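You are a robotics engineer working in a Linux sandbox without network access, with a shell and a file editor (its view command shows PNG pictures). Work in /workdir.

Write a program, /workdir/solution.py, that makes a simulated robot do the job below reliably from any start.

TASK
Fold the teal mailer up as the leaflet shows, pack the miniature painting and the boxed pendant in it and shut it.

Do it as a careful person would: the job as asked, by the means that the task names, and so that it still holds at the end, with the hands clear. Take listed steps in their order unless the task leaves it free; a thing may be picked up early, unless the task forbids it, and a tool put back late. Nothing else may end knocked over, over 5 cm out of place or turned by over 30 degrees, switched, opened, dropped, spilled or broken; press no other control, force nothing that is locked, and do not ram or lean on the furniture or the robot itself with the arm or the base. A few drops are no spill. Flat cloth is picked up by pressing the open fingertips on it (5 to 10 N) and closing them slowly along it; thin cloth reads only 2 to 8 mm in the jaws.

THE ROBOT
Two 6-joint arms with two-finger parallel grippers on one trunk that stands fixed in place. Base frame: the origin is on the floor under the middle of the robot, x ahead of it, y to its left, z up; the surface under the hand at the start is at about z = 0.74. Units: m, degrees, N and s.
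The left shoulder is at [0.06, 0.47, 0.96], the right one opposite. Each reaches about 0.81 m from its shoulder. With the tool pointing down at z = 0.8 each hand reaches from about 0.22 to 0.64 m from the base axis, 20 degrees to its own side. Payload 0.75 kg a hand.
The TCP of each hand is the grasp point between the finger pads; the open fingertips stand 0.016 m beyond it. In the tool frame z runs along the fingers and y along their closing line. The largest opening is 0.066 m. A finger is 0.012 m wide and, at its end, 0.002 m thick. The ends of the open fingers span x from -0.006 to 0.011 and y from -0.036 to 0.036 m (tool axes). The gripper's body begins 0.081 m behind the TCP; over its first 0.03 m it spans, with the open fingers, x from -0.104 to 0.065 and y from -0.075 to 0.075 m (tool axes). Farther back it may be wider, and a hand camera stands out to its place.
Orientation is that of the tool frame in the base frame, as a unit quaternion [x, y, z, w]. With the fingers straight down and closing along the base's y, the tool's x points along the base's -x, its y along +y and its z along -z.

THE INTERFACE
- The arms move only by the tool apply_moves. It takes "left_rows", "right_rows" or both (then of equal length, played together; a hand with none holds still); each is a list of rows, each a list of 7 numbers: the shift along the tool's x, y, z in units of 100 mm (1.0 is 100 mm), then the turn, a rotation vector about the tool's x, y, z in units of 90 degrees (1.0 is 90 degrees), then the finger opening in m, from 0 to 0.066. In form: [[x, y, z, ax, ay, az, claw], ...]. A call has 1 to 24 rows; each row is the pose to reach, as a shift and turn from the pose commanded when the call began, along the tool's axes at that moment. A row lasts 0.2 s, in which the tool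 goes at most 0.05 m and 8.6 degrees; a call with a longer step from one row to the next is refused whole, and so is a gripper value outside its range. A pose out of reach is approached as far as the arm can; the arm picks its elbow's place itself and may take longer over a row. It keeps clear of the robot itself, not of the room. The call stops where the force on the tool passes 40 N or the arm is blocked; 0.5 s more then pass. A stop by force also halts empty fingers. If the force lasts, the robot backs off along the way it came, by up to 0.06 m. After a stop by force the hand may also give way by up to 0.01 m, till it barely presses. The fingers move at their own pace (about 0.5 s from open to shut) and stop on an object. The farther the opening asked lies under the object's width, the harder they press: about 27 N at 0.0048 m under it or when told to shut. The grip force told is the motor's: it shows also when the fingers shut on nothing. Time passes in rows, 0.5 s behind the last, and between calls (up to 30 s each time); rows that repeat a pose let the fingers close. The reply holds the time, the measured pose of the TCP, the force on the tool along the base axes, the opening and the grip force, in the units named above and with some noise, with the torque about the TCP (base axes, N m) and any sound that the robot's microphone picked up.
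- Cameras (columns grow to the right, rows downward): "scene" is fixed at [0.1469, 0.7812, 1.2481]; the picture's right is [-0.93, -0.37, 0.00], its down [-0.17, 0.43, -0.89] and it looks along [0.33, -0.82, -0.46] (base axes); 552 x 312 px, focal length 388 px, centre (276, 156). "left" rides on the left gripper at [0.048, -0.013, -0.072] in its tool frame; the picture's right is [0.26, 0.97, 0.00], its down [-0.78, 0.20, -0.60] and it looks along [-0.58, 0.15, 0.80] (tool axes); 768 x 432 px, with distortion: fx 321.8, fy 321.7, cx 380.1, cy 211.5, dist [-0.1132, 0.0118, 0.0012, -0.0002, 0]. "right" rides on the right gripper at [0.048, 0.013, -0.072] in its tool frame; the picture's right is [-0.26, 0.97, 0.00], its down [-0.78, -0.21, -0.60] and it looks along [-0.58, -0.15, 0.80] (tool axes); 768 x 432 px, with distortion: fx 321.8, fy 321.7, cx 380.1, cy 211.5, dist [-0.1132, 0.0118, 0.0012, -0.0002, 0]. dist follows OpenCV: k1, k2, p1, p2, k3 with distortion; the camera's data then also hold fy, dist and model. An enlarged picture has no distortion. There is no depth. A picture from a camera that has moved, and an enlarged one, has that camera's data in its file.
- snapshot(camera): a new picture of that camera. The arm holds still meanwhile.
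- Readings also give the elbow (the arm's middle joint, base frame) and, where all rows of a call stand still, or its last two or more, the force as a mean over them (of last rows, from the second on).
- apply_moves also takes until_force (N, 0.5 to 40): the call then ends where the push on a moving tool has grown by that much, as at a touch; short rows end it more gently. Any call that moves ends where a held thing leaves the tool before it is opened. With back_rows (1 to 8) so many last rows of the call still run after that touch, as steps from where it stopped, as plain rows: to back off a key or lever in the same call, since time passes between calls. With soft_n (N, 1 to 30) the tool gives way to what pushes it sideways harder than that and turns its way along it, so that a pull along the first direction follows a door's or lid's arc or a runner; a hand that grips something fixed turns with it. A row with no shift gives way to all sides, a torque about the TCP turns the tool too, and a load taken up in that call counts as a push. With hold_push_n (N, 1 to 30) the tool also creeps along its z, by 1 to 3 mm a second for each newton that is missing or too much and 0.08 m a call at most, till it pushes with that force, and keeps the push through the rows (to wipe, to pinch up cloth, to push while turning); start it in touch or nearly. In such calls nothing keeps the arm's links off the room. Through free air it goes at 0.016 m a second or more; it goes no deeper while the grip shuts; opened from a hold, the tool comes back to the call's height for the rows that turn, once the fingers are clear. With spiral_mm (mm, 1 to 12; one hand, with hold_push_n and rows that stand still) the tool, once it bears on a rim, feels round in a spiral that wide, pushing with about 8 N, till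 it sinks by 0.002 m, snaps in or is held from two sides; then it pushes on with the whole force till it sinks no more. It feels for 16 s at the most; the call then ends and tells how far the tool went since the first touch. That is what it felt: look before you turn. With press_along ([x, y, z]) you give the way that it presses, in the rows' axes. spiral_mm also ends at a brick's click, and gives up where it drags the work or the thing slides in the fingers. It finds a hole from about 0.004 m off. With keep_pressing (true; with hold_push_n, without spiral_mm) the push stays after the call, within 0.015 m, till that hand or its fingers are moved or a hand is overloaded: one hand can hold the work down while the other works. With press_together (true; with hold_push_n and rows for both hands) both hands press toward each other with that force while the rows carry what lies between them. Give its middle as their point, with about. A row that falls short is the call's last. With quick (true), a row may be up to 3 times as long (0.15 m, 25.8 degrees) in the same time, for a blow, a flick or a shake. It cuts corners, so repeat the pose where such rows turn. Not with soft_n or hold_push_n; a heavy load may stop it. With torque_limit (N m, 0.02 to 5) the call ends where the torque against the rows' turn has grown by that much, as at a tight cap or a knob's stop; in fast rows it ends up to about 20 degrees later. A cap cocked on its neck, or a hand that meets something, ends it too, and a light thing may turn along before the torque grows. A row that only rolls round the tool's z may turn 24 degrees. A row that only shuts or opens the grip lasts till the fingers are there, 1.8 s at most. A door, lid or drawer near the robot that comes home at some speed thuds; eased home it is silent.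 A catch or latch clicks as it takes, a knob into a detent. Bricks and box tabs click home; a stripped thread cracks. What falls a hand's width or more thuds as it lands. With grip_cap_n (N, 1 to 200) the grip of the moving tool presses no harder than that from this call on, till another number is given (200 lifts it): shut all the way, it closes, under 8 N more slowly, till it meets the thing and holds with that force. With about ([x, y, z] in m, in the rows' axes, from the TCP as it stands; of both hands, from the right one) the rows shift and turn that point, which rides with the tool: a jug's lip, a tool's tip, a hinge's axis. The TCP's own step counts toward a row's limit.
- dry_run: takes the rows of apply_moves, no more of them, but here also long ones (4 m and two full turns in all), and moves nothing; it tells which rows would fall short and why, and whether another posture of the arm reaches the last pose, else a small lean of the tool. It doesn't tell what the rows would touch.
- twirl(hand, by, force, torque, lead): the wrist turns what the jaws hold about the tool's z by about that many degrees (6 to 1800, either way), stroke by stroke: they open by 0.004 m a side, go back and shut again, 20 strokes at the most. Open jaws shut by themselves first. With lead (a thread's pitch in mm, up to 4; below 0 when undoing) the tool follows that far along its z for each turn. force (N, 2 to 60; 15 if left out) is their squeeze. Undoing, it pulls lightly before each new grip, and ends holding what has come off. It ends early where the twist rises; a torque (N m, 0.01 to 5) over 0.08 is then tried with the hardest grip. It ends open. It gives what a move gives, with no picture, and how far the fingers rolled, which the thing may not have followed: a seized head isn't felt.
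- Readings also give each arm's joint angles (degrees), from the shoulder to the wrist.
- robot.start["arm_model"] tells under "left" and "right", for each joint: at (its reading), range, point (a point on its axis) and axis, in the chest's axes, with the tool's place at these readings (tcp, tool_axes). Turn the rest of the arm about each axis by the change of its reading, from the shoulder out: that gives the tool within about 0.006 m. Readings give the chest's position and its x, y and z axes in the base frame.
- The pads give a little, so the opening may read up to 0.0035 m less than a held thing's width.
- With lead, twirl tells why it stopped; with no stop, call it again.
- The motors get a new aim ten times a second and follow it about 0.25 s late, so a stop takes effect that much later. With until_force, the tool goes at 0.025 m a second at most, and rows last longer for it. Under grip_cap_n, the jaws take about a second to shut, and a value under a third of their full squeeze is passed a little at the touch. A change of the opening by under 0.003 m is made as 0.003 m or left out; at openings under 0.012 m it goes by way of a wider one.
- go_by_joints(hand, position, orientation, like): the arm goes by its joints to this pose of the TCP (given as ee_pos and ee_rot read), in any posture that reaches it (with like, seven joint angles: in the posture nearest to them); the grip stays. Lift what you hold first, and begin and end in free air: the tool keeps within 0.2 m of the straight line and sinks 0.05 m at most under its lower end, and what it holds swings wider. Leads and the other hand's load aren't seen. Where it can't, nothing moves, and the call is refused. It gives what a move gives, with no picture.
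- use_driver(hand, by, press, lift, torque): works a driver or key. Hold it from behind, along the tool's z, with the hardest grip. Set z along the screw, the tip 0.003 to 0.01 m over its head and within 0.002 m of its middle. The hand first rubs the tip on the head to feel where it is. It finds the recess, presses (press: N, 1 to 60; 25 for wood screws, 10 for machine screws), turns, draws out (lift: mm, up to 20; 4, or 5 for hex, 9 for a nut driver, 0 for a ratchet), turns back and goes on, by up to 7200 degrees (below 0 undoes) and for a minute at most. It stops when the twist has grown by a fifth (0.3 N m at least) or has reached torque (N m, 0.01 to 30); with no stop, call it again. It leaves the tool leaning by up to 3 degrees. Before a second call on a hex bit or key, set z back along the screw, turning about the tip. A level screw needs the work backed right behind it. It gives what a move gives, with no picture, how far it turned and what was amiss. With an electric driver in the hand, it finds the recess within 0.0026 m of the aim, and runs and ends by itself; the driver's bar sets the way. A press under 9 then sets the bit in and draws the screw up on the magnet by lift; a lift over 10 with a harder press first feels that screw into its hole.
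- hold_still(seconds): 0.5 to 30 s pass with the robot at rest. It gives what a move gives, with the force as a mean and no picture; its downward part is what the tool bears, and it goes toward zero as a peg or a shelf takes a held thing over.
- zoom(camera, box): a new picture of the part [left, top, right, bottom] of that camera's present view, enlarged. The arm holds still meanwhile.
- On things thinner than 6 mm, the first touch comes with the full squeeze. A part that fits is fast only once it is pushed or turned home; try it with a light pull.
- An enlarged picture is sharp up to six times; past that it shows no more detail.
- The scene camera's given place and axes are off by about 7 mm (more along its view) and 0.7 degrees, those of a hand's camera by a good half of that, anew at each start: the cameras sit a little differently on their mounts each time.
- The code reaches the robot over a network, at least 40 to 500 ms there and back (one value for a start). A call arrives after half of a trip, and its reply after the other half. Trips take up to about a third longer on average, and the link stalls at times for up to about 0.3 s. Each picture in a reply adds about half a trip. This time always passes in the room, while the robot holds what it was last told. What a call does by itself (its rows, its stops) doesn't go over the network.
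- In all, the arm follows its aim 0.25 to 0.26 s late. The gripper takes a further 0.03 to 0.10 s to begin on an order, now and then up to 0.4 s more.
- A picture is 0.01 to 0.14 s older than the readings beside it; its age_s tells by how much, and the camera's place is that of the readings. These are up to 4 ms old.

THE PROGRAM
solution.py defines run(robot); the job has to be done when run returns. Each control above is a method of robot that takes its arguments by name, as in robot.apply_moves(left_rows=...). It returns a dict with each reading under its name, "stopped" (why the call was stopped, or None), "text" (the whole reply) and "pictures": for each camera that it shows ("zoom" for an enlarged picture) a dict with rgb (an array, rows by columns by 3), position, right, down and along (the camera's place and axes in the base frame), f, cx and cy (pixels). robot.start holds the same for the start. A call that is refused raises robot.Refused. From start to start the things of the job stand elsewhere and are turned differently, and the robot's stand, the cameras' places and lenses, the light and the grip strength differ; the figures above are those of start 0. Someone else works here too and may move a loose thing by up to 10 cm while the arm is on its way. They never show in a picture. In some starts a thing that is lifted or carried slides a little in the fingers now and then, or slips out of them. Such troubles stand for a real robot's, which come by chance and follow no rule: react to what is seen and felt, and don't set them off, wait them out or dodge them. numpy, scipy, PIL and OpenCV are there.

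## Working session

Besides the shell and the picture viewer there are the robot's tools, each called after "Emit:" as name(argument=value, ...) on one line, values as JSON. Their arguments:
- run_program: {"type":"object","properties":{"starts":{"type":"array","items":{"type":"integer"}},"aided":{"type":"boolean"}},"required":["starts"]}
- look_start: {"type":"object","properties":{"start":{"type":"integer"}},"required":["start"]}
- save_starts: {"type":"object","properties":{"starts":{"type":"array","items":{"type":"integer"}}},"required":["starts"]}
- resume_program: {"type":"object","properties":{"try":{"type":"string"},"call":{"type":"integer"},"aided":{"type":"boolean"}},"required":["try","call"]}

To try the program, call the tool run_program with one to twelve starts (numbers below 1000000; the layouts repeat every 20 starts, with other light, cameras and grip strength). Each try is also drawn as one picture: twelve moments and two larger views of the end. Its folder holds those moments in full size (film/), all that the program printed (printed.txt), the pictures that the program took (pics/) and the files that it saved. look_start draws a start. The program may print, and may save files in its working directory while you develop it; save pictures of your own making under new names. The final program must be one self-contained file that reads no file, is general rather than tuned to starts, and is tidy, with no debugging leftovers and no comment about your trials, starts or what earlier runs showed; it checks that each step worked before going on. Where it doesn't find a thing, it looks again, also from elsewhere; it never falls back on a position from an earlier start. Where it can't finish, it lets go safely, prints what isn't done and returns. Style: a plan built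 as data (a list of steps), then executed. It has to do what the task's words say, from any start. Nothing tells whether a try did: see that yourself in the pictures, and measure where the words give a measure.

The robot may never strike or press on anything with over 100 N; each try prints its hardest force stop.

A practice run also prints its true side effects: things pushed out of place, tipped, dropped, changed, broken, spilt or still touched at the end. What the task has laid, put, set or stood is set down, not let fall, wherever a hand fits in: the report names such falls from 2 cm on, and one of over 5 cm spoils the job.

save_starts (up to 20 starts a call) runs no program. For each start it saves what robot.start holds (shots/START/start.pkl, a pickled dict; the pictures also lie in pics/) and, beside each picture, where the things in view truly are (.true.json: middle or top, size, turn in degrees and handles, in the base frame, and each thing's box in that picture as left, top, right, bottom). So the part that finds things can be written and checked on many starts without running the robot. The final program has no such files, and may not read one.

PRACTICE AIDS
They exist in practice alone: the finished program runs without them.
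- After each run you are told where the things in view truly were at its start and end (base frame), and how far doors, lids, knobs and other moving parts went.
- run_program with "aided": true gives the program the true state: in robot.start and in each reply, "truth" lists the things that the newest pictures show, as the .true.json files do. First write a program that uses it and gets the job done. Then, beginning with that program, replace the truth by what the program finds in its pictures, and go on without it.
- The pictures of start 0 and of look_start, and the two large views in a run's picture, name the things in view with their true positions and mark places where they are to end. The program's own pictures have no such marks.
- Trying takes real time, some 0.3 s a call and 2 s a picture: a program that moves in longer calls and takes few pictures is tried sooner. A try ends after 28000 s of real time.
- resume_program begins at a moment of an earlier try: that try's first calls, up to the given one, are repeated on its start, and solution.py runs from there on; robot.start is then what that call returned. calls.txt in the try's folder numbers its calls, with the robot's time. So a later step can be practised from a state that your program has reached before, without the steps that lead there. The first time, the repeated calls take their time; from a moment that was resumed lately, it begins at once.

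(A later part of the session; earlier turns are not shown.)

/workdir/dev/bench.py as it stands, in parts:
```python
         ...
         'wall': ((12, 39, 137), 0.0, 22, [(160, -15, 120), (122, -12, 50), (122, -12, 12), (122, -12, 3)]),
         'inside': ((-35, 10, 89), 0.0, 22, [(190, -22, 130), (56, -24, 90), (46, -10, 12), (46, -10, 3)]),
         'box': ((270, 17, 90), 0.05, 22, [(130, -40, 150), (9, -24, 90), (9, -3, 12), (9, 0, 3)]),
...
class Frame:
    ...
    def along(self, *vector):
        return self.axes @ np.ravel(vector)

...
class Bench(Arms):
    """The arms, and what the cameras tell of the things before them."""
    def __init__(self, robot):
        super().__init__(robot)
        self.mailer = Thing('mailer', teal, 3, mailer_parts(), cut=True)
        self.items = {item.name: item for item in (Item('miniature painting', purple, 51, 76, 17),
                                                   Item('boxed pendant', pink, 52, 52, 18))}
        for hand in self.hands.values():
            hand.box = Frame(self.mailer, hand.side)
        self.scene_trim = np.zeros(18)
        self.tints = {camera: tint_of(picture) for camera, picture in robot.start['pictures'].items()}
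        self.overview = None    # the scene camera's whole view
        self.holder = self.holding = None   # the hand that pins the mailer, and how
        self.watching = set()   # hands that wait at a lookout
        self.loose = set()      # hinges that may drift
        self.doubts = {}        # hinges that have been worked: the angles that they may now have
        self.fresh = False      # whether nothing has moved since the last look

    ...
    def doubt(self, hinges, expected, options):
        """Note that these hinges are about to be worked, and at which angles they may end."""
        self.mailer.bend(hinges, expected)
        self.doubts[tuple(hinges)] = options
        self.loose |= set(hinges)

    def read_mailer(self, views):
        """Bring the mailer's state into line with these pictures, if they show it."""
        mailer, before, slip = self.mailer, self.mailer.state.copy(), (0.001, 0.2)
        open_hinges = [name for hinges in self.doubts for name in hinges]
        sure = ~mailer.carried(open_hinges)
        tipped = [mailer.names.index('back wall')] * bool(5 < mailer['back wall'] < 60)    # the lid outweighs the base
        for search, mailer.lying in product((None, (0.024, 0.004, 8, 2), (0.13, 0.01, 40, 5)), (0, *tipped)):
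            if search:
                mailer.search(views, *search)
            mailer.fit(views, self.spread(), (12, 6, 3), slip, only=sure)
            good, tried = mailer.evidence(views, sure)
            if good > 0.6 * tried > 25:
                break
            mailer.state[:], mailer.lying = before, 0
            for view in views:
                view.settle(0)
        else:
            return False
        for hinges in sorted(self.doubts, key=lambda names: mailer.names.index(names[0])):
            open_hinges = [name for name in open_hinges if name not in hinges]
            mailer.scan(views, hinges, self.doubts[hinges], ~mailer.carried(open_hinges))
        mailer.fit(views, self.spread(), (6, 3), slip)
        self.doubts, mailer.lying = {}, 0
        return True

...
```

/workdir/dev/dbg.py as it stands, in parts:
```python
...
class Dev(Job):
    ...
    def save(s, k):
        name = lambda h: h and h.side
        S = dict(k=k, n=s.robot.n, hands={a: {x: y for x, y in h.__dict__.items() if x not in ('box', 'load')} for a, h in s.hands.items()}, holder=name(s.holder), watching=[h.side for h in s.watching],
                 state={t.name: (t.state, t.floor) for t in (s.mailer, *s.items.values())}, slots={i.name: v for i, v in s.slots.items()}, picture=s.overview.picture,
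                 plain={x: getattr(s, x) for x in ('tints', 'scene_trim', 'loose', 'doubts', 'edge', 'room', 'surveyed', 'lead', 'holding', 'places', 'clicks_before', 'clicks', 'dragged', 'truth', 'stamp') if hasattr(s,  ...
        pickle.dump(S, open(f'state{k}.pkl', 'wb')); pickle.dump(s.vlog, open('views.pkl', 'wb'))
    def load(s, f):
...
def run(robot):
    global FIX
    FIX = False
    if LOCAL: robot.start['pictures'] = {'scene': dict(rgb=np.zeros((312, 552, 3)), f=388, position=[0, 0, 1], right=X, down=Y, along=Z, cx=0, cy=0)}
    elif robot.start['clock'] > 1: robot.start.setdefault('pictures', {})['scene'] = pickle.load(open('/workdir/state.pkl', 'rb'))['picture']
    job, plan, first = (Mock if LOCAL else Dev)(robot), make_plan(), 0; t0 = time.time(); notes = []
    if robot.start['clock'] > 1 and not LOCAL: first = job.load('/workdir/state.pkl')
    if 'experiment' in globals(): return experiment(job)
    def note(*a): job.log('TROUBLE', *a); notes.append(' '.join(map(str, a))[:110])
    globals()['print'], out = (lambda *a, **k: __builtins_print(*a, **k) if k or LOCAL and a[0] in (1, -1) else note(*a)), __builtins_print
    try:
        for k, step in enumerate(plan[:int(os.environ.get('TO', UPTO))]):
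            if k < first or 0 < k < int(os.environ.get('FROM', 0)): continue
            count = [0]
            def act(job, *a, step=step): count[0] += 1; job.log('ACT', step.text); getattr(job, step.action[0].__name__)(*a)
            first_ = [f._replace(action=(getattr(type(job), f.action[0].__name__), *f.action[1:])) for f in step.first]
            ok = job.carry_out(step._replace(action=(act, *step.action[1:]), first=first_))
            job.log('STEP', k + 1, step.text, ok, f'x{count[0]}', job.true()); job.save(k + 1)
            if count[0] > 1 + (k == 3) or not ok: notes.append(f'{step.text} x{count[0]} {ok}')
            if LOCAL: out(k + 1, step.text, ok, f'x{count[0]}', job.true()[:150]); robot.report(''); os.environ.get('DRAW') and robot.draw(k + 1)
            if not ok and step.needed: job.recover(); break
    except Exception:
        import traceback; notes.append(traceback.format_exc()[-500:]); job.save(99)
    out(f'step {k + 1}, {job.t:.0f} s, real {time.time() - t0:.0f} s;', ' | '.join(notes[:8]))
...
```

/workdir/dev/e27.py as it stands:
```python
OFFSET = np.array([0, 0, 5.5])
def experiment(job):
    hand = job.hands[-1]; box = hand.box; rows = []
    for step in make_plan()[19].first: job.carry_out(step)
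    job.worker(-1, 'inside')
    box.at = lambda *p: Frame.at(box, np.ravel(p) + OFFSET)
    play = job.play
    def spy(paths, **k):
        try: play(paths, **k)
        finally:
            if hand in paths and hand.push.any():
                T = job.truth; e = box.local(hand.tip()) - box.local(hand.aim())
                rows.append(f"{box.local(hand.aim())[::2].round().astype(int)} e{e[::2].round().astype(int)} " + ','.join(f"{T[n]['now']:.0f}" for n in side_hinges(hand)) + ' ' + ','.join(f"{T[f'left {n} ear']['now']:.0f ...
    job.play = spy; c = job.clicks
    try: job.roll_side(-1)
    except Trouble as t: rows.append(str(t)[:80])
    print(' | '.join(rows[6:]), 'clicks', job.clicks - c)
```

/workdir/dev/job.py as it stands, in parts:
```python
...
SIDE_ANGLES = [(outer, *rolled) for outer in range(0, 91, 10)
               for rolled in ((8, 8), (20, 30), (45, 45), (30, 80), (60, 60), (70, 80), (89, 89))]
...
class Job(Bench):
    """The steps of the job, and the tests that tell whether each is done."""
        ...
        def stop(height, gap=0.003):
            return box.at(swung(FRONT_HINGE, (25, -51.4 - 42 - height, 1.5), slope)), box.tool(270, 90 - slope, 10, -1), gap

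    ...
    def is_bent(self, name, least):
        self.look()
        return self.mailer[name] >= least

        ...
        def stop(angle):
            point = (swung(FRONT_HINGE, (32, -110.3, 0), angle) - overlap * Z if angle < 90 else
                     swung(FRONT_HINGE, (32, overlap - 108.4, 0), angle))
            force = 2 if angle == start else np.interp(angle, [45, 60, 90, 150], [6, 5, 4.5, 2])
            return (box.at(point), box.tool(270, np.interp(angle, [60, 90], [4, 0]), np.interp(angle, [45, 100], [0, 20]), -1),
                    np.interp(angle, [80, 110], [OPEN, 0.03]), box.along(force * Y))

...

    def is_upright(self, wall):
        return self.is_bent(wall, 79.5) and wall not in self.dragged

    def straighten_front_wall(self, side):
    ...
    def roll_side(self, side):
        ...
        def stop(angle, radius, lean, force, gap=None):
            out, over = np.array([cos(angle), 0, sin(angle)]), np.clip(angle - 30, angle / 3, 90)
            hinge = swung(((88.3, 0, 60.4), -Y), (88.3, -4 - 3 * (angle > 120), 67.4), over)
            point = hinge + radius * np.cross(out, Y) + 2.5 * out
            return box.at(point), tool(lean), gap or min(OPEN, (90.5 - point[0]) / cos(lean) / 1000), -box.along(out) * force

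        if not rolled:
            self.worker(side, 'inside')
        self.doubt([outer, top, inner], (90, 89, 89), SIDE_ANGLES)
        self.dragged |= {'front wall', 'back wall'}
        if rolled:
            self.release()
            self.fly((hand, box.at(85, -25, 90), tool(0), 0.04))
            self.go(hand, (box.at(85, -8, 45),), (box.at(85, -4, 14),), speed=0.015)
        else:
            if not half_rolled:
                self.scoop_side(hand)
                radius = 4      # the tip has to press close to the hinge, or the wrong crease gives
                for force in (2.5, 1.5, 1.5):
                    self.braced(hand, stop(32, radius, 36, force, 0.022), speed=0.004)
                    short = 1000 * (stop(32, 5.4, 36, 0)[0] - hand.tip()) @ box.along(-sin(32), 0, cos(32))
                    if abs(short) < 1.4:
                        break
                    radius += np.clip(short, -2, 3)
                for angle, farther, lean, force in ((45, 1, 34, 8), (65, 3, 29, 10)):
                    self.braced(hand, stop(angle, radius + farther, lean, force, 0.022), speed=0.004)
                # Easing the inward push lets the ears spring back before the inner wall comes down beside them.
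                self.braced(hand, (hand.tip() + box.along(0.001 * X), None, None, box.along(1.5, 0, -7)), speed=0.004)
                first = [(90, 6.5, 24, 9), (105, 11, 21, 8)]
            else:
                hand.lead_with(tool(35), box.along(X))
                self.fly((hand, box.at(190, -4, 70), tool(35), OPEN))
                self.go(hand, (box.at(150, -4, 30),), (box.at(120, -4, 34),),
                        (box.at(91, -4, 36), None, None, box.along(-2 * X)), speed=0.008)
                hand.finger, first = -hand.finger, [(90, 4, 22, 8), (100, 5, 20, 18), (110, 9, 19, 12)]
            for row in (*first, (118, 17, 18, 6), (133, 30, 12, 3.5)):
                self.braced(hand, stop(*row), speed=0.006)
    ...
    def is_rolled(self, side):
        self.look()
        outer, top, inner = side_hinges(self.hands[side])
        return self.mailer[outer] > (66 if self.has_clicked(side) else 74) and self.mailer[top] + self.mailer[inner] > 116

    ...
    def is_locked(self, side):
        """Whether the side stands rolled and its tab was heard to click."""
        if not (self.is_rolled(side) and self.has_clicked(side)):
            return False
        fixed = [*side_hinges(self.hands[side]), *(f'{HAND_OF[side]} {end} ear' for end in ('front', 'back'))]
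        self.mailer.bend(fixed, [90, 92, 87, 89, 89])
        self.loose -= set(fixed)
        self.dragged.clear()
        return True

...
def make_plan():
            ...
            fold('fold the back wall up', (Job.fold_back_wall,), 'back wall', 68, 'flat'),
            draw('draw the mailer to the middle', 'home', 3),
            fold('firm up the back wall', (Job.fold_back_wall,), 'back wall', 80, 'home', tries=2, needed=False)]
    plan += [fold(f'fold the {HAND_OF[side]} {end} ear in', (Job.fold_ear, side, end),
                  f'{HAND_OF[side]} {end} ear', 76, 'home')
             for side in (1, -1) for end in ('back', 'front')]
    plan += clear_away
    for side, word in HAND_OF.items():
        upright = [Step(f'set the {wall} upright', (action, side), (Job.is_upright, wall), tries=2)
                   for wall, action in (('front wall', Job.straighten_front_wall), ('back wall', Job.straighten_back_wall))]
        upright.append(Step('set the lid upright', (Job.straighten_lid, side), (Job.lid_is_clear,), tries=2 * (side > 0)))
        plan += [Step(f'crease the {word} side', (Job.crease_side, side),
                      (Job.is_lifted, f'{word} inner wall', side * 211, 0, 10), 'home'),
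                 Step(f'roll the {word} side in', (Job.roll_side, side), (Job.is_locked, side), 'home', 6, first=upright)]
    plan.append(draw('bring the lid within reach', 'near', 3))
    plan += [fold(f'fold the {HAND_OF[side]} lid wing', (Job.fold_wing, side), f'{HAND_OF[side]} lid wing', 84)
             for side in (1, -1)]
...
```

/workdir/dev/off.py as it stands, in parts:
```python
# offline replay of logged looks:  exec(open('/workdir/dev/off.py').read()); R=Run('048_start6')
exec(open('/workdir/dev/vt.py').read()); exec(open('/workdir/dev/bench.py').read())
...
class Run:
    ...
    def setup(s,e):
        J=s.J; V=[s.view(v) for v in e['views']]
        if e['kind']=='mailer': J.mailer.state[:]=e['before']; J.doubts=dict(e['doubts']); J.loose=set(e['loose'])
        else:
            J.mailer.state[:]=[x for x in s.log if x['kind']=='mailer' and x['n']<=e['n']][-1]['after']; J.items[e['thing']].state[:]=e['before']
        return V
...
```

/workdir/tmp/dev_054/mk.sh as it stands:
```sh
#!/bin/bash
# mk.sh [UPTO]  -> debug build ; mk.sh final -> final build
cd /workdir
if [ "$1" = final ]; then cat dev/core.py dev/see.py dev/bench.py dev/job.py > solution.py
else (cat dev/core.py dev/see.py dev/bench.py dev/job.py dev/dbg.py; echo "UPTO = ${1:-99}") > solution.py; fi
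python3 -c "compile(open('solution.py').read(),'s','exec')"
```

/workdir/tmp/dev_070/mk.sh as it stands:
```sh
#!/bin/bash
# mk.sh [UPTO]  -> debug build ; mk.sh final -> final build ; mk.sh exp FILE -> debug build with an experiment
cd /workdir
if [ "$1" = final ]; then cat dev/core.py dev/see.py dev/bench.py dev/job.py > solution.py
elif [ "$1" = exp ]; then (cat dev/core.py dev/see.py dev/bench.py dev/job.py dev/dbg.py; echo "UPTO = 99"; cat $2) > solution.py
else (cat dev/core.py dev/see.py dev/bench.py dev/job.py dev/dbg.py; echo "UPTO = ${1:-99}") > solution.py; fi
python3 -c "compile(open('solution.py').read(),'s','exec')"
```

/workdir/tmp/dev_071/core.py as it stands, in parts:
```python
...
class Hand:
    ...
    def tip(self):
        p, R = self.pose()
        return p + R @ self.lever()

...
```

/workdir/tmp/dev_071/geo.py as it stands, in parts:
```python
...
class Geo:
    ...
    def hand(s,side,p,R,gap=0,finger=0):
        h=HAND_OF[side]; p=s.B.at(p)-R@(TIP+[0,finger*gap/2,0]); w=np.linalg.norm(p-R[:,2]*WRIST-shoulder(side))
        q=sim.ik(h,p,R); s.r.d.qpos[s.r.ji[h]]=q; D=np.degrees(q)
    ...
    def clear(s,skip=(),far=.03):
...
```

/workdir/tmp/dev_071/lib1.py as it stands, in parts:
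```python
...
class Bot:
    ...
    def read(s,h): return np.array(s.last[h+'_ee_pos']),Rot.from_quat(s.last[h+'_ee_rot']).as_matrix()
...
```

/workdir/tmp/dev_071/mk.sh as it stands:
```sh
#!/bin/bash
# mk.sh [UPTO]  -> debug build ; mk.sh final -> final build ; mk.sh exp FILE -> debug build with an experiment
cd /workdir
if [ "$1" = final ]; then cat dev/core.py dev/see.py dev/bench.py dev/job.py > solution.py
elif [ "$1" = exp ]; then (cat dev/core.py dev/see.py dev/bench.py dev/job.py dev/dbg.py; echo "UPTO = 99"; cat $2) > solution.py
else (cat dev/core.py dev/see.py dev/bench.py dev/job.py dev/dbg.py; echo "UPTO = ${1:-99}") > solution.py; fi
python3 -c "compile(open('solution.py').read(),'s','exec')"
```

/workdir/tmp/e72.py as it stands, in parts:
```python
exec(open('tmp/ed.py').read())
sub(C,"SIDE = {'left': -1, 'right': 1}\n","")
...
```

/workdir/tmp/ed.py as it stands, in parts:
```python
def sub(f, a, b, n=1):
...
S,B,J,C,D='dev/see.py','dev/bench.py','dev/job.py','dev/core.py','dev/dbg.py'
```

```bash
cd /workdir; python3 - <<'E'
exec(open('tmp/ed.py').read())
sub(J,"radius = 4      # the tip","radius = 6      # the tip")
sub(J,"stop(32, 5.4, 36, 0)","stop(32, 7.4, 36, 0)")
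sub(J,"(hand.tip() + box.along(0.001 * X), None, None, box.along(1.5, 0, -7))","(hand.tip(), None, None, box.along(0.5, 0, -8))")
sub(J,"first = [(90, 6.5, 24, 9), (105, 11, 21, 8)]","first = [(90, 9, 24, 9), (105, 12, 21, 8)]")
sub(J,"""        self.doubt([outer, top, inner], (90, 89, 89), SIDE_ANGLES)
""","""        self.doubt([outer, top, inner], (90, 89, 89), SIDE_ANGLES)
        self.springy = {(outer, top, inner): SIDE_ANGLES}
""")
sub(J,"""        self.dragged.clear()
""","""        self.dragged, self.doubts, self.springy = set(), {}, {}
""")
sub(J,"""    def is_upright(self, wall):
        return self.is_bent(wall, 79.5) and wall not in self.dragged
""","""    def is_upright(self, wall, side):
        \"\"\"Whether the wall stands well enough for this side to be rolled over its ear.\"\"\"
        return self.is_rolled(side) or self.is_bent(wall, 79.5) and wall not in self.dragged
""")
sub(J,"(Job.is_upright, wall), tries=2)","(Job.is_upright, wall, side), tries=2)")
sub(B,"""        self.fresh = False      # whether""","""        self.springy = {}       # likewise, hinges that may spring open at any time
        self.fresh = False      # whether""")
sub(B,"self.doubts, mailer.lying = {}, 0","self.doubts, mailer.lying = dict(self.springy), 0")
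sub(D,"'loose', 'doubts', ","'loose', 'doubts', 'springy', ")
sub('dev/off.py',"J.doubts=dict(e['doubts']);","J.doubts=dict(e['doubts']); J.springy={};")
E
sed -i 's/^OFFSET = .*/OFFSET = np.array([2.5, 0, -3])/' dev/e27.py; dev/mk.sh exp dev/e27.py;  grep -B7 -m1 'TROUBLE crease the left' runs/072_start1003/log.txt | sed 's/  */ /g; s/\. / /g' | cut -c1-130
```

```text
 309 586 mv l [215 -20 100.] e[ 0.3 -0.4 -0.1] g66 [367 2 -90] 
 310 588 mv l [218 -26 40.] e[0.2 0.4 1.4] g66 [367 2 -90] 
 311 589 mv l [218 -26 6.] e[-1.2 -1 1 ] g66 [367 2 -90] 
 312 590 mv l [218 -26 -1.] e[-0.3 -0.5 2.3] g66 f[ 0 0 -3.] [367 2 -90] 
 313 592 mv l [211 -26 0.] e[ 6.6 -0 0.5] g66 f[-9 -0 -4.] [367 2 -90] 
 314 593 NOTE ['stopped in row 2 (right hand): the force on the tool passed its limit at 40 N (the readings are from after the sto
 314 593 mv l [211 -26 2.] e[0 0 0.] g66 [367 1 -90] 
 314 593 TROUBLE crease the left side: stopped in row 2 (right hand): the force on the tool passed its limit at 40 N (the readings
```

Emit:
resume_program(try="072_start1003", call=351, aided=true)

```text
start 1003: the program ran to its end; ended at 756 s after 59 calls; force stops 0; side effects: none; picture: runs/081_start1003/film.png
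truly, at the start (base frame, m): teal mailer middle [0.352, 0.011, 0.741], turned -60.0 degrees; miniature painting middle [0.356, 0.311, 0.748], turned -101.0 degrees; teal mailer inside top [0.356, 0.013, 0.743], turned -60.0 degrees; boxed pendant middle [0.378, -0.273, 0.749], turned -114.0 degrees; teal mailer right wall top middle [0.427, -0.12, 0.741], turned to -0.0 degrees (shut 90.0, open 0.0); teal mailer right inner wall middle [0.443, -0.148, 0.741], turned to -0.0 degrees (shut 90.0, open 0.0); teal mailer right outer wall middle [0.411, -0.091, 0.741], turned to -0.0 degrees (shut 90.0, open 0.0); teal mailer right front ear middle [0.336, -0.121, 0.741], turned to -0.0 degrees (shut 90.0, open 0.0); teal mailer right back ear middle [0.475, -0.043, 0.741], turned to 0.0 degrees (shut 90.0, open 0.0); teal mailer front wall middle [0.282, -0.028, 0.741], turned to 0.0 degrees (shut 90.0, open 0.0); teal mailer left back ear middle [0.369, 0.144, 0.741], turned to 0.0 degrees (shut 90.0, open 0.0); teal mailer back wall middle [0.423, 0.051, 0.741], turned to -0.0 degrees (shut 90.0, open 0.0); teal mailer left lid wing middle [0.444, 0.176, 0.741], turned to 0.0 degrees (shut 90.0, open 0.0); teal mailer left inner wall middle [0.262, 0.17, 0.741], turned to -0.0 degrees (shut 90.0, open 0.0); teal mailer right lid wing middle [0.541, 0.005, 0.741], turned to 0.0 degrees (shut 90.0, open 0.0); teal mailer left wall top middle [0.278, 0.143, 0.741], turned to -0.0 degrees (shut 90.0, open 0.0)
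truly, at the end (base frame, m): teal mailer middle [0.373, 0.01, 0.741], turned -90.0 degrees; miniature painting middle [0.459, 0.275, 0.748], turned -89.0 degrees; teal mailer inside top [0.377, 0.01, 0.743], turned -90.0 degrees; boxed pendant middle [0.444, -0.255, 0.749], turned -90.0 degrees; teal mailer left lid wing middle [0.426, 0.108, 0.851], turned to 1.2 degrees (shut 90.0, open 0.0); teal mailer left wall top middle [0.373, 0.095, 0.801], turned to 90.5 degrees (shut 90.0, open 0.0); teal mailer right lid wing middle [0.428, -0.089, 0.851], turned to -0.0 degrees (shut 90.0, open 0.0); teal mailer right inner wall middle [0.374, -0.173, 0.742], turned to -0.1 degrees (shut 90.0, open 0.0); teal mailer left outer wall middle [0.373, 0.098, 0.771], turned to 89.5 degrees (shut 90.0, open 0.0); teal mailer left inner wall middle [0.373, 0.091, 0.772], turned to 88.8 degrees (shut 90.0, open 0.0); teal mailer right wall top middle [0.374, -0.141, 0.742], turned to 0.6 degrees (shut 90.0, open 0.0); teal mailer right front ear middle [0.344, -0.075, 0.77], turned to 92.2 degrees (shut 90.0, open 0.0); teal mailer left back ear middle [0.403, 0.095, 0.77], turned to 89.4 degrees (shut 90.0, open 0.0); teal mailer right outer wall middle [0.374, -0.108, 0.742], turned to 0.2 degrees (shut 90.0, open 0.0); teal mailer right back ear middle [0.403, -0.075, 0.77], turned to 90.5 degrees (shut 90.0, open 0.0); teal mailer tuck flap middle [0.428, 0.01, 0.926], turned to 0.1 degrees (shut 90.0, open 0.0)
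truly, parts that move: teal mailer right wall top turns from 90 (shut) to 0 (open) degrees: -0 at the start, -0 to 0.8 on the way, 0.6 at the end; teal mailer right inner wall turns from 90 (shut) to 0 (open) degrees: -0 at the start, -0.1 to -0 on the way, -0.1 at the end; teal mailer right outer wall turns from 90 (shut) to 0 (open) degrees: -0 at the start, -0 to 0.3 on the way, 0.2 at the end; teal mailer right front ear turns from 90 (shut) to 0 (open) degrees: -0 at the start, -0 to 92.5 on the way, 92.2 at the end; teal mailer right back ear turns from 90 (shut) to 0 (open) degrees: 0 at the start, 0 to 90.8 on the way, 90.5 at the end; teal mailer front wall turns from 90 (shut) to 0 (open) degrees: 0 at the start, 0 to 92.7 on the way, 88.5 at the end; teal mailer left back ear turns from 90 (shut) to 0 (open) degrees: 0 at the start, 0 to 107 on the way, 89.4 at the end; teal mailer back wall turns from 90 (shut) to 0 (open) degrees: -0 at the start, -0 to 91.2 on the way, 88.4 at the end
[96 78] e[0 0] 83,5,24 94,93 | [88 71] e[0 1] 91,7,22 97,95 | [86 71] e[1 0] 92,12,26 111,104 | [80 69] e[ 1 -2] 92,48,30 116,107 | [80 67] e[ 1 -2] 91,60,29 95,93 | [76 63] e[ 2 -2] 92,82,28 106,105 | [72 59] e[2 0] 92,79,41 104,103 | [68 52] e[ 4 -3] 90,90,50 94,94 | [60 39] e[ 6 -3] 89,92,56 91,91 | [58 24] e[ 6 -2] 88,92,57 89,89 | [58 14] e[5 0] 89,92,62 89,89 | [92  8] e[0 4] 90,82,98 89,89 | [86 61] e[-2  2] 90,90,89 90,90 clicks 1
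```

```bash
cd /workdir; python3 - <<'E'
exec(open('tmp/ed.py').read())
sub(B,"'inside': ((-35, 10, 89), 0.0, 22,","'inside': ((-35, 10, 89), 0.0, 19,")
import pickle
S=pickle.load(open('tmp/adopt1003.pkl','rb')); S['adopt']+="; s.springy = dict(s.doubts)"; pickle.dump(S,open('state.pkl','wb'))
E
grep -n "self.worker(" dev/job.py | sed 's/  */ /g' | tr '\n' ';'; dev/mk.sh 22
```

```text
334: hand = self.worker(-self.lead, 'front');347: hand = self.worker(-self.lead, 'front');393: hand = self.worker(self.lead, 'middle');414: hand = self.worker(self.lead, 'middle');427: hand = self.worker(self.lead, 'wall');444: hand = self.worker(side, 'inside');456: hand = self.worker(side, 'inside');476: hand = self.worker(side, 'inside');494: hand = self.worker(side, 'inside');521: hand = self.worker(side, 'inside');550: self.worker(side, 'inside');653: hand = self.worker(side, 'box');709: return self.worker(-1 if self.mailer.point('lid', 0, 110)[1] > 0.025 else 1, 'behind'), *self.lid_pose();
```

Emit:
resume_program(try="071_start1003", call=368, aided=true)

```text
start 1003: the program ran to its end; ended at 1021 s after 184 calls; force stops 0; side effects: none; picture: runs/082_start1003/film.png
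truly, at the start (base frame, m): teal mailer middle [0.352, 0.011, 0.741], turned -60.0 degrees; miniature painting middle [0.356, 0.311, 0.748], turned -101.0 degrees; teal mailer inside top [0.356, 0.013, 0.743], turned -60.0 degrees; boxed pendant middle [0.378, -0.273, 0.749], turned -114.0 degrees; teal mailer right wall top middle [0.427, -0.12, 0.741], turned to -0.0 degrees (shut 90.0, open 0.0); teal mailer right inner wall middle [0.443, -0.148, 0.741], turned to -0.0 degrees (shut 90.0, open 0.0); teal mailer right outer wall middle [0.411, -0.091, 0.741], turned to -0.0 degrees (shut 90.0, open 0.0); teal mailer right front ear middle [0.336, -0.121, 0.741], turned to -0.0 degrees (shut 90.0, open 0.0); teal mailer right back ear middle [0.475, -0.043, 0.741], turned to 0.0 degrees (shut 90.0, open 0.0); teal mailer front wall middle [0.282, -0.028, 0.741], turned to 0.0 degrees (shut 90.0, open 0.0); teal mailer left back ear middle [0.369, 0.144, 0.741], turned to 0.0 degrees (shut 90.0, open 0.0); teal mailer back wall middle [0.423, 0.051, 0.741], turned to -0.0 degrees (shut 90.0, open 0.0); teal mailer left lid wing middle [0.444, 0.176, 0.741], turned to 0.0 degrees (shut 90.0, open 0.0); teal mailer left inner wall middle [0.262, 0.17, 0.741], turned to -0.0 degrees (shut 90.0, open 0.0); teal mailer right lid wing middle [0.541, 0.005, 0.741], turned to 0.0 degrees (shut 90.0, open 0.0); teal mailer left wall top middle [0.278, 0.143, 0.741], turned to -0.0 degrees (shut 90.0, open 0.0)
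truly, at the end (base frame, m): teal mailer middle [0.376, 0.0, 0.741], turned -95.0 degrees; miniature painting middle [0.46, 0.275, 0.748], turned -89.0 degrees; boxed pendant middle [0.444, -0.256, 0.749], turned -90.0 degrees; teal mailer right lid wing middle [0.42, -0.103, 0.851], turned to 0.0 degrees (shut 90.0, open 0.0); teal mailer right wall top middle [0.368, -0.085, 0.8], turned to 91.4 degrees (shut 90.0, open 0.0); teal mailer left lid wing middle [0.438, 0.093, 0.851], turned to 0.9 degrees (shut 90.0, open 0.0); teal mailer left wall top middle [0.384, 0.085, 0.801], turned to 90.3 degrees (shut 90.0, open 0.0); teal mailer right outer wall middle [0.368, -0.088, 0.771], turned to 89.5 degrees (shut 90.0, open 0.0); teal mailer right inner wall middle [0.369, -0.081, 0.772], turned to 87.9 degrees (shut 90.0, open 0.0); teal mailer left outer wall middle [0.384, 0.088, 0.771], turned to 89.5 degrees (shut 90.0, open 0.0); teal mailer right back ear middle [0.398, -0.087, 0.77], turned to 89.4 degrees (shut 90.0, open 0.0); teal mailer left inner wall middle [0.384, 0.081, 0.772], turned to 89.0 degrees (shut 90.0, open 0.0); teal mailer left back ear middle [0.413, 0.082, 0.77], turned to 89.4 degrees (shut 90.0, open 0.0); teal mailer tuck flap middle [0.431, -0.005, 0.926], turned to -0.0 degrees (shut 90.0, open 0.0); teal mailer lid middle [0.429, -0.005, 0.85], turned to -0.4 degrees (shut 90.0, open 0.0); teal mailer front wall middle [0.325, 0.005, 0.771], turned to 89.3 degrees (shut 90.0, open 0.0)
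truly, parts that move: teal mailer right wall top turns from 90 (shut) to 0 (open) degrees: -0 at the start, -0 to 98.6 on the way, 91.4 at the end; teal mailer right inner wall turns from 90 (shut) to 0 (open) degrees: -0 at the start, -0.1 to 109.1 on the way, 87.9 at the end; teal mailer right outer wall turns from 90 (shut) to 0 (open) degrees: -0 at the start, -0 to 90.5 on the way, 89.5 at the end; teal mailer right front ear turns from 90 (shut) to 0 (open) degrees: -0 at the start, -0 to 92.2 on the way, 89.4 at the end; teal mailer right back ear turns from 90 (shut) to 0 (open) degrees: 0 at the start, 0 to 90.1 on the way, 89.4 at the end; teal mailer front wall turns from 90 (shut) to 0 (open) degrees: 0 at the start, 0 to 89.3 on the way, 89.3 at the end; teal mailer left back ear turns from 90 (shut) to 0 (open) degrees: 0 at the start, 0 to 95.2 on the way, 89.4 at the end; teal mailer back wall turns from 90 (shut) to 0 (open) degrees: -0 at the start, -0 to 91.1 on the way, 89.3 at the end
step 22, 1021 s, real 317 s; roll the left side in x2 True
```

```bash
cd /workdir; ls; cat dev/mk.sh; wc -l dev/core.py dev/see.py dev/bench.py dev/job.py
```

```text
dev
pics
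runs
shots
solution.py
start0
state.pkl
tmp
#!/bin/bash
# mk.sh [UPTO]  -> debug build ; mk.sh final -> final build ; mk.sh exp FILE -> debug build with an experiment
cd /workdir
if [ "$1" = final ]; then cat dev/core.py dev/see.py dev/bench.py dev/job.py > solution.py
elif [ "$1" = exp ]; then (cat dev/core.py dev/see.py dev/bench.py dev/job.py dev/dbg.py; echo "UPTO = 99"; cat $2) > solution.py
else (cat dev/core.py dev/see.py dev/bench.py dev/job.py dev/dbg.py; echo "UPTO = ${1:-99}") > solution.py; fi
python3 -c "compile(open('solution.py').read(),'s','exec')"
  258 dev/core.py
  325 dev/see.py
  303 dev/bench.py
  901 dev/job.py
 1787 total
```

```bash
cd /workdir; dev/mk.sh final; wc solution.py; sed -n 1,260p solution.py
```

```text
 1787 11271 93404 solution.py
"""Folds a roll-end mailer, packs two things in it and shuts it, with two soft arms and three cameras."""
import re
from collections import namedtuple
from contextlib import suppress
from itertools import cycle, product

import cv2
import numpy as np
from scipy.spatial.transform import Rotation as Rot

TABLE = 0.74
HAND_OF = {-1: 'left', 1: 'right'}
UPPER, FORE, WRIST, KINK = 0.30585, 0.3, 0.19973, np.radians(11.226)    # the arm's links
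TIP = np.array([0.0025, 0, 0.016])                                      # the fingertips, from the TCP
STIFFNESS = np.array([70, 280, 350, 50, 100, 20.0])                     # of the joints, in N m per radian
OPEN = 0.066


class Trouble(Exception):
    """A step cannot go on as planned."""


class Cramped(Trouble):
    """A hand would have met the robot's own body."""


def turn(axis, deg):
    axis = np.array(axis, float)
    return Rot.from_rotvec(axis / np.linalg.norm(axis) * np.radians(deg)).as_matrix()


def rot_z(a):
    c, s = np.cos(a), np.sin(a)
    return np.array([[c, -s, 0], [s, c, 0], [0, 0, 1.0]])


def rot_y(a):
    c, s = np.cos(a), np.sin(a)
    return np.array([[c, 0, s], [0, 1.0, 0], [-s, 0, c]])


def yawed(deg):
    return rot_z(np.radians(deg))


def heading(deg):
    return yawed(deg)[:, 0]


def cos(deg):
    return np.cos(np.radians(deg))


def sin(deg):
    return np.sin(np.radians(deg))


def shoulder(side):
    return np.array([0.06, -0.47 * side, 0.96])


def rotation(vector):
    return cv2.Rodrigues(np.array(vector, float))[0]


def chain(side, q, trim=np.zeros(12)):
    """TCP place and axes, and a point and direction for each joint's axis.

    An arm's trim holds six joint offsets, its base's shift and turn, and its camera's shift and turn."""
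    q = q + trim[:6]
    s, A = shoulder(side) + trim[6:9], rotation(trim[9:12]) @ rot_z(q[0])
    elbow = s + A @ rot_y(q[1] + KINK)[:, 2] * UPPER
    B = A @ rot_y(q[1] + q[2])
    wrist = elbow + B[:, 2] * FORE
    C = B @ rot_z(q[3])
    R = C @ rot_y(q[4]) @ rot_z(q[5])
    return (wrist + R[:, 2] * WRIST, R, np.array([s, s, elbow, wrist, wrist, wrist]),
            np.array([A[:, 2], A[:, 1], A[:, 1], B[:, 2], C[:, 1], R[:, 2]]))


def forward(side, q, trim=np.zeros(12)):
    return chain(side, q, trim)[:2]


def inverse(side, p, R, trim=np.zeros(12)):
    base = rotation(trim[9:12])
    w, R = base.T @ (p - R[:, 2] * WRIST - shoulder(side) - trim[6:9]), base.T @ R
    c = (w @ w - UPPER ** 2 - FORE ** 2) / (2 * UPPER * FORE)
    if c > 0.995:
        raise Trouble(f'the {HAND_OF[side]} hand cannot reach {p.round(3)}')
    bend = np.arccos(c)
    q0 = np.arctan2(w[1], w[0])
    q1 = np.arctan2(np.hypot(w[0], w[1]), w[2]) - np.arctan2(FORE * np.sin(bend), UPPER + FORE * c) - KINK
    M = (rot_z(q0) @ rot_y(q1 + bend + KINK)).T @ R
    return np.array([q0, q1, bend + KINK, np.arctan2(M[1, 2], M[0, 2]),
                     np.arccos(np.clip(M[2, 2], -1, 1)), np.arctan2(M[2, 1], -M[2, 0])]) - trim[:6]


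def friction_lag(q, way):
    """How far each joint trails its command, by the way (-1 to 1) it last moved."""
    load = 0.7 * np.sin(q[1] + KINK) + 0.3 * np.sin(q[1] + q[2])
    rising = np.array([.2, np.interp(load, [.4, .65, .8, .9], [.45, .3, .12, -.25]),
                       np.interp(load, [.4, .65, .85], [.4, .5, 1]), .25, .25, .3])
    falling = np.array([-.2, np.interp(load, [.37, .62, .71, .85], [-.52, -1.05, -1.4, -2]),
                        np.interp(load, [.4, .65, .8, .9], [-.5, -.35, -.15, .15]), -.25, -.3, -.3])
    return np.radians((rising + falling) / 2 + (rising - falling) / 2 * way)


class Hand:
    """One soft arm. Goals are true fingertip poses; commands allow for joint offsets, friction and load."""

    def __init__(self, side):
        self.side, self.name = side, HAND_OF[side]
        self.trim = np.zeros(18)
        self.way = np.zeros(6)
        self.finger = 0         # the fingertip that goals refer to: -1 or 1 along tool y, 0 for their middle
        self.squeeze = 0.0      # how far the asked opening lies under the expected one
        self.gap = OPEN
        self.load = None        # the thing that it carries

    def read(self, reply):
        R = Rot.from_quat(reply[self.name + '_ee_rot']).as_matrix()
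        self.q = inverse(self.side, np.array(reply[self.name + '_ee_pos']), R)
        self.opening = reply[self.name + '_finger_gap']

    def restart(self, command):
        """Take the measured pose as the goal."""
        self.goal, self.push, self.command = self.pose(), np.zeros(3), command

    def pose(self):
        return forward(self.side, self.q, self.trim)

    def joints(self, p, R):
        return inverse(self.side, p, R, self.trim)

    def lead_with(self, R, way):
        """Refer goals to the fingertip that lies this way at these axes."""
        self.finger = int(np.sign(R[:, 1] @ way))

    def lever(self, gap=None):
        return TIP + [0, self.finger * (self.gap if gap is None else gap) / 2, 0]

    def tip(self):
        p, R = self.pose()
        return p + R @ self.lever()

    def aim(self):
        p, R = self.goal
        return p + R @ self.lever()

    def jacobian(self, q):
        p, R, points, axes = chain(self.side, q)
        return np.cross(axes, p + R @ self.lever() - points)

    def missing_push(self):
        """The further force that would bring the fingertip to its goal."""
        J = self.jacobian(self.q)
        return np.linalg.solve(J.T @ (J / STIFFNESS[:, None]), self.aim() - self.tip())

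    def path(self, stops, speed=0.03, spin=6, rest=0):
        """Rows (tip, axes, gap, push) through stops given alike; None keeps a value, but drops a push."""
        last, rows = (self.aim(), self.goal[1], self.gap, self.push), []
        for stop in stops:
            p0, R0, gap0, push0 = last
            p, R, gap, push = (list(stop) + [None] * 3)[:4]
            last = p, R, gap, push = (p0 if p is None else np.array(p, float), R0 if R is None else R,
                                      gap0 if gap is None else gap, np.zeros(3) if push is None else np.array(push, float))
            twist = Rot.from_matrix(R0.T @ R).as_rotvec()
            n = max(1, int(np.ceil(max(np.linalg.norm(p - p0) / speed, np.degrees(np.linalg.norm(twist)) / spin,
                                       np.linalg.norm((push - push0) * [1, 1, .25]) / 1.3))))
            rows += [(p0 + (p - p0) * t, R0 @ rotation(twist * t), gap0 + (gap - gap0) * t,
                      push0 + (push - push0) * t) for t in np.arange(1, n + 1) / n]
        return rows + rows[-1:] * rest

    def swing(self, p=None, R=None, gap=None):
        """Like path, through free air, turning the way that the joints allow."""
        p0 = self.aim()
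        p, R, gap = p0 if p is None else p, self.goal[1] if R is None else R, self.gap if gap is None else gap
        qa, qb = self.joints(*self.goal), self.joints(p - R @ self.lever(gap), R)
        n = 1 + int(max(np.degrees(np.abs(qb - qa)[[0, 3, 4, 5]]).max() / 6, np.linalg.norm(p - p0) / 0.03))
        return self.path([(p0 + (p - p0) * t, forward(self.side, qa + (qb - qa) * t, self.trim)[1],
                           self.gap + (gap - self.gap) * t) for t in np.arange(1, n + 1) / n], 0.035, 7)

    def states(self, rows):
        out, way = [], self.way
        before = self.joints(*self.goal)
        for p, R, gap, push in rows:
            goal = (p - R @ self.lever(gap), R)
            q = self.joints(*goal)
            way, before = np.clip(way + np.degrees(q - before) / 0.15, -1, 1), q
            out.append((q + friction_lag(q, way) + self.jacobian(q) @ push / STIFFNESS, gap, way, goal, push))
        return out

    def rows(self, states):
        origin, axes = forward(self.side, self.command)
        out = []
        for command, gap, *_ in states:
            p, R = forward(self.side, command)
            out.append([*map(float, axes.T @ (p - origin) * 10),
                        *map(float, Rot.from_matrix(axes.T @ R).as_rotvec() / (np.pi / 2)),
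                        float(np.clip(gap - self.squeeze, 0, OPEN))])
        return out


class Arms:
    """Plays fingertip paths on one hand or both."""

    def __init__(self, robot):
        self.robot = robot
        self.hands = {side: Hand(side) for side in HAND_OF}
        self.clicks = 0
        self.take(robot.start)
        for hand in self.hands.values():
            hand.restart(hand.q)

    def take(self, reply):
        self.clicks += len(re.findall(r'^heard:.*click', reply.get('text', ''), re.M))
        for hand in self.hands.values():
            if hand.name + '_ee_pos' in reply:
                hand.read(reply)
        return reply

    def dwell(self, seconds):
        self.take(self.robot.hold_still(seconds=seconds))

    def play(self, paths, **options):
        n = max(map(len, paths.values()))
        states = {hand: hand.states(rows + rows[-1:] * (n - len(rows))) for hand, rows in paths.items()}
        i = stops = 0
        while i < n:
            rows = {hand.name + '_rows': hand.rows(s[i:i + 24]) for hand, s in states.items()}
            reply = self.take(self.robot.apply_moves(**rows, **options))
            why = str(reply['stopped'] or '')
            i = min(n, i + (int(re.search(r'row (\d+)', why)[1]) if 'left the tool' in why else 24))
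            for hand, s in states.items():
                hand.command, hand.gap, hand.way, hand.goal, hand.push = s[i - 1]
                if why:
                    hand.command = hand.q
                if hand.load and hand.opening < hand.load.width - 0.01:
                    hand.load.state[:2] = hand.tip()[:2]
                    why, hand.load = f'the {hand.load.name} slipped out of the fingers', None
            if why and 'left the tool' not in why or 'out of reach' in reply['text']:
                for hand in self.hands.values():
                    if why and hand in states or re.search(rf'{hand.name} hand(\)| out of reach)', reply['text']):
                        hand.restart(hand.q)
                raise (Cramped if "robot's body" in reply['text'] else Trouble)(why or 'a pose was out of reach')
            i -= bool(why) and i == n and stops < 3
            stops += bool(why)

    def go(self, hand, *stops, speed=0.03, spin=6, rest=0, **options):
        self.play({hand: hand.path(stops, speed, spin, rest)}, **options)

    def fly(self, *moves):
        """Each move is (hand, tip, axes, gap), through free air; what the hand trails by is then allowed for."""
        self.play({hand: hand.swing(*target) for hand, *target in moves})
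        for hand, *_ in moves:
            hand.command = hand.command + 0.7 * (hand.q + friction_lag(hand.q, hand.way) - hand.command)
```

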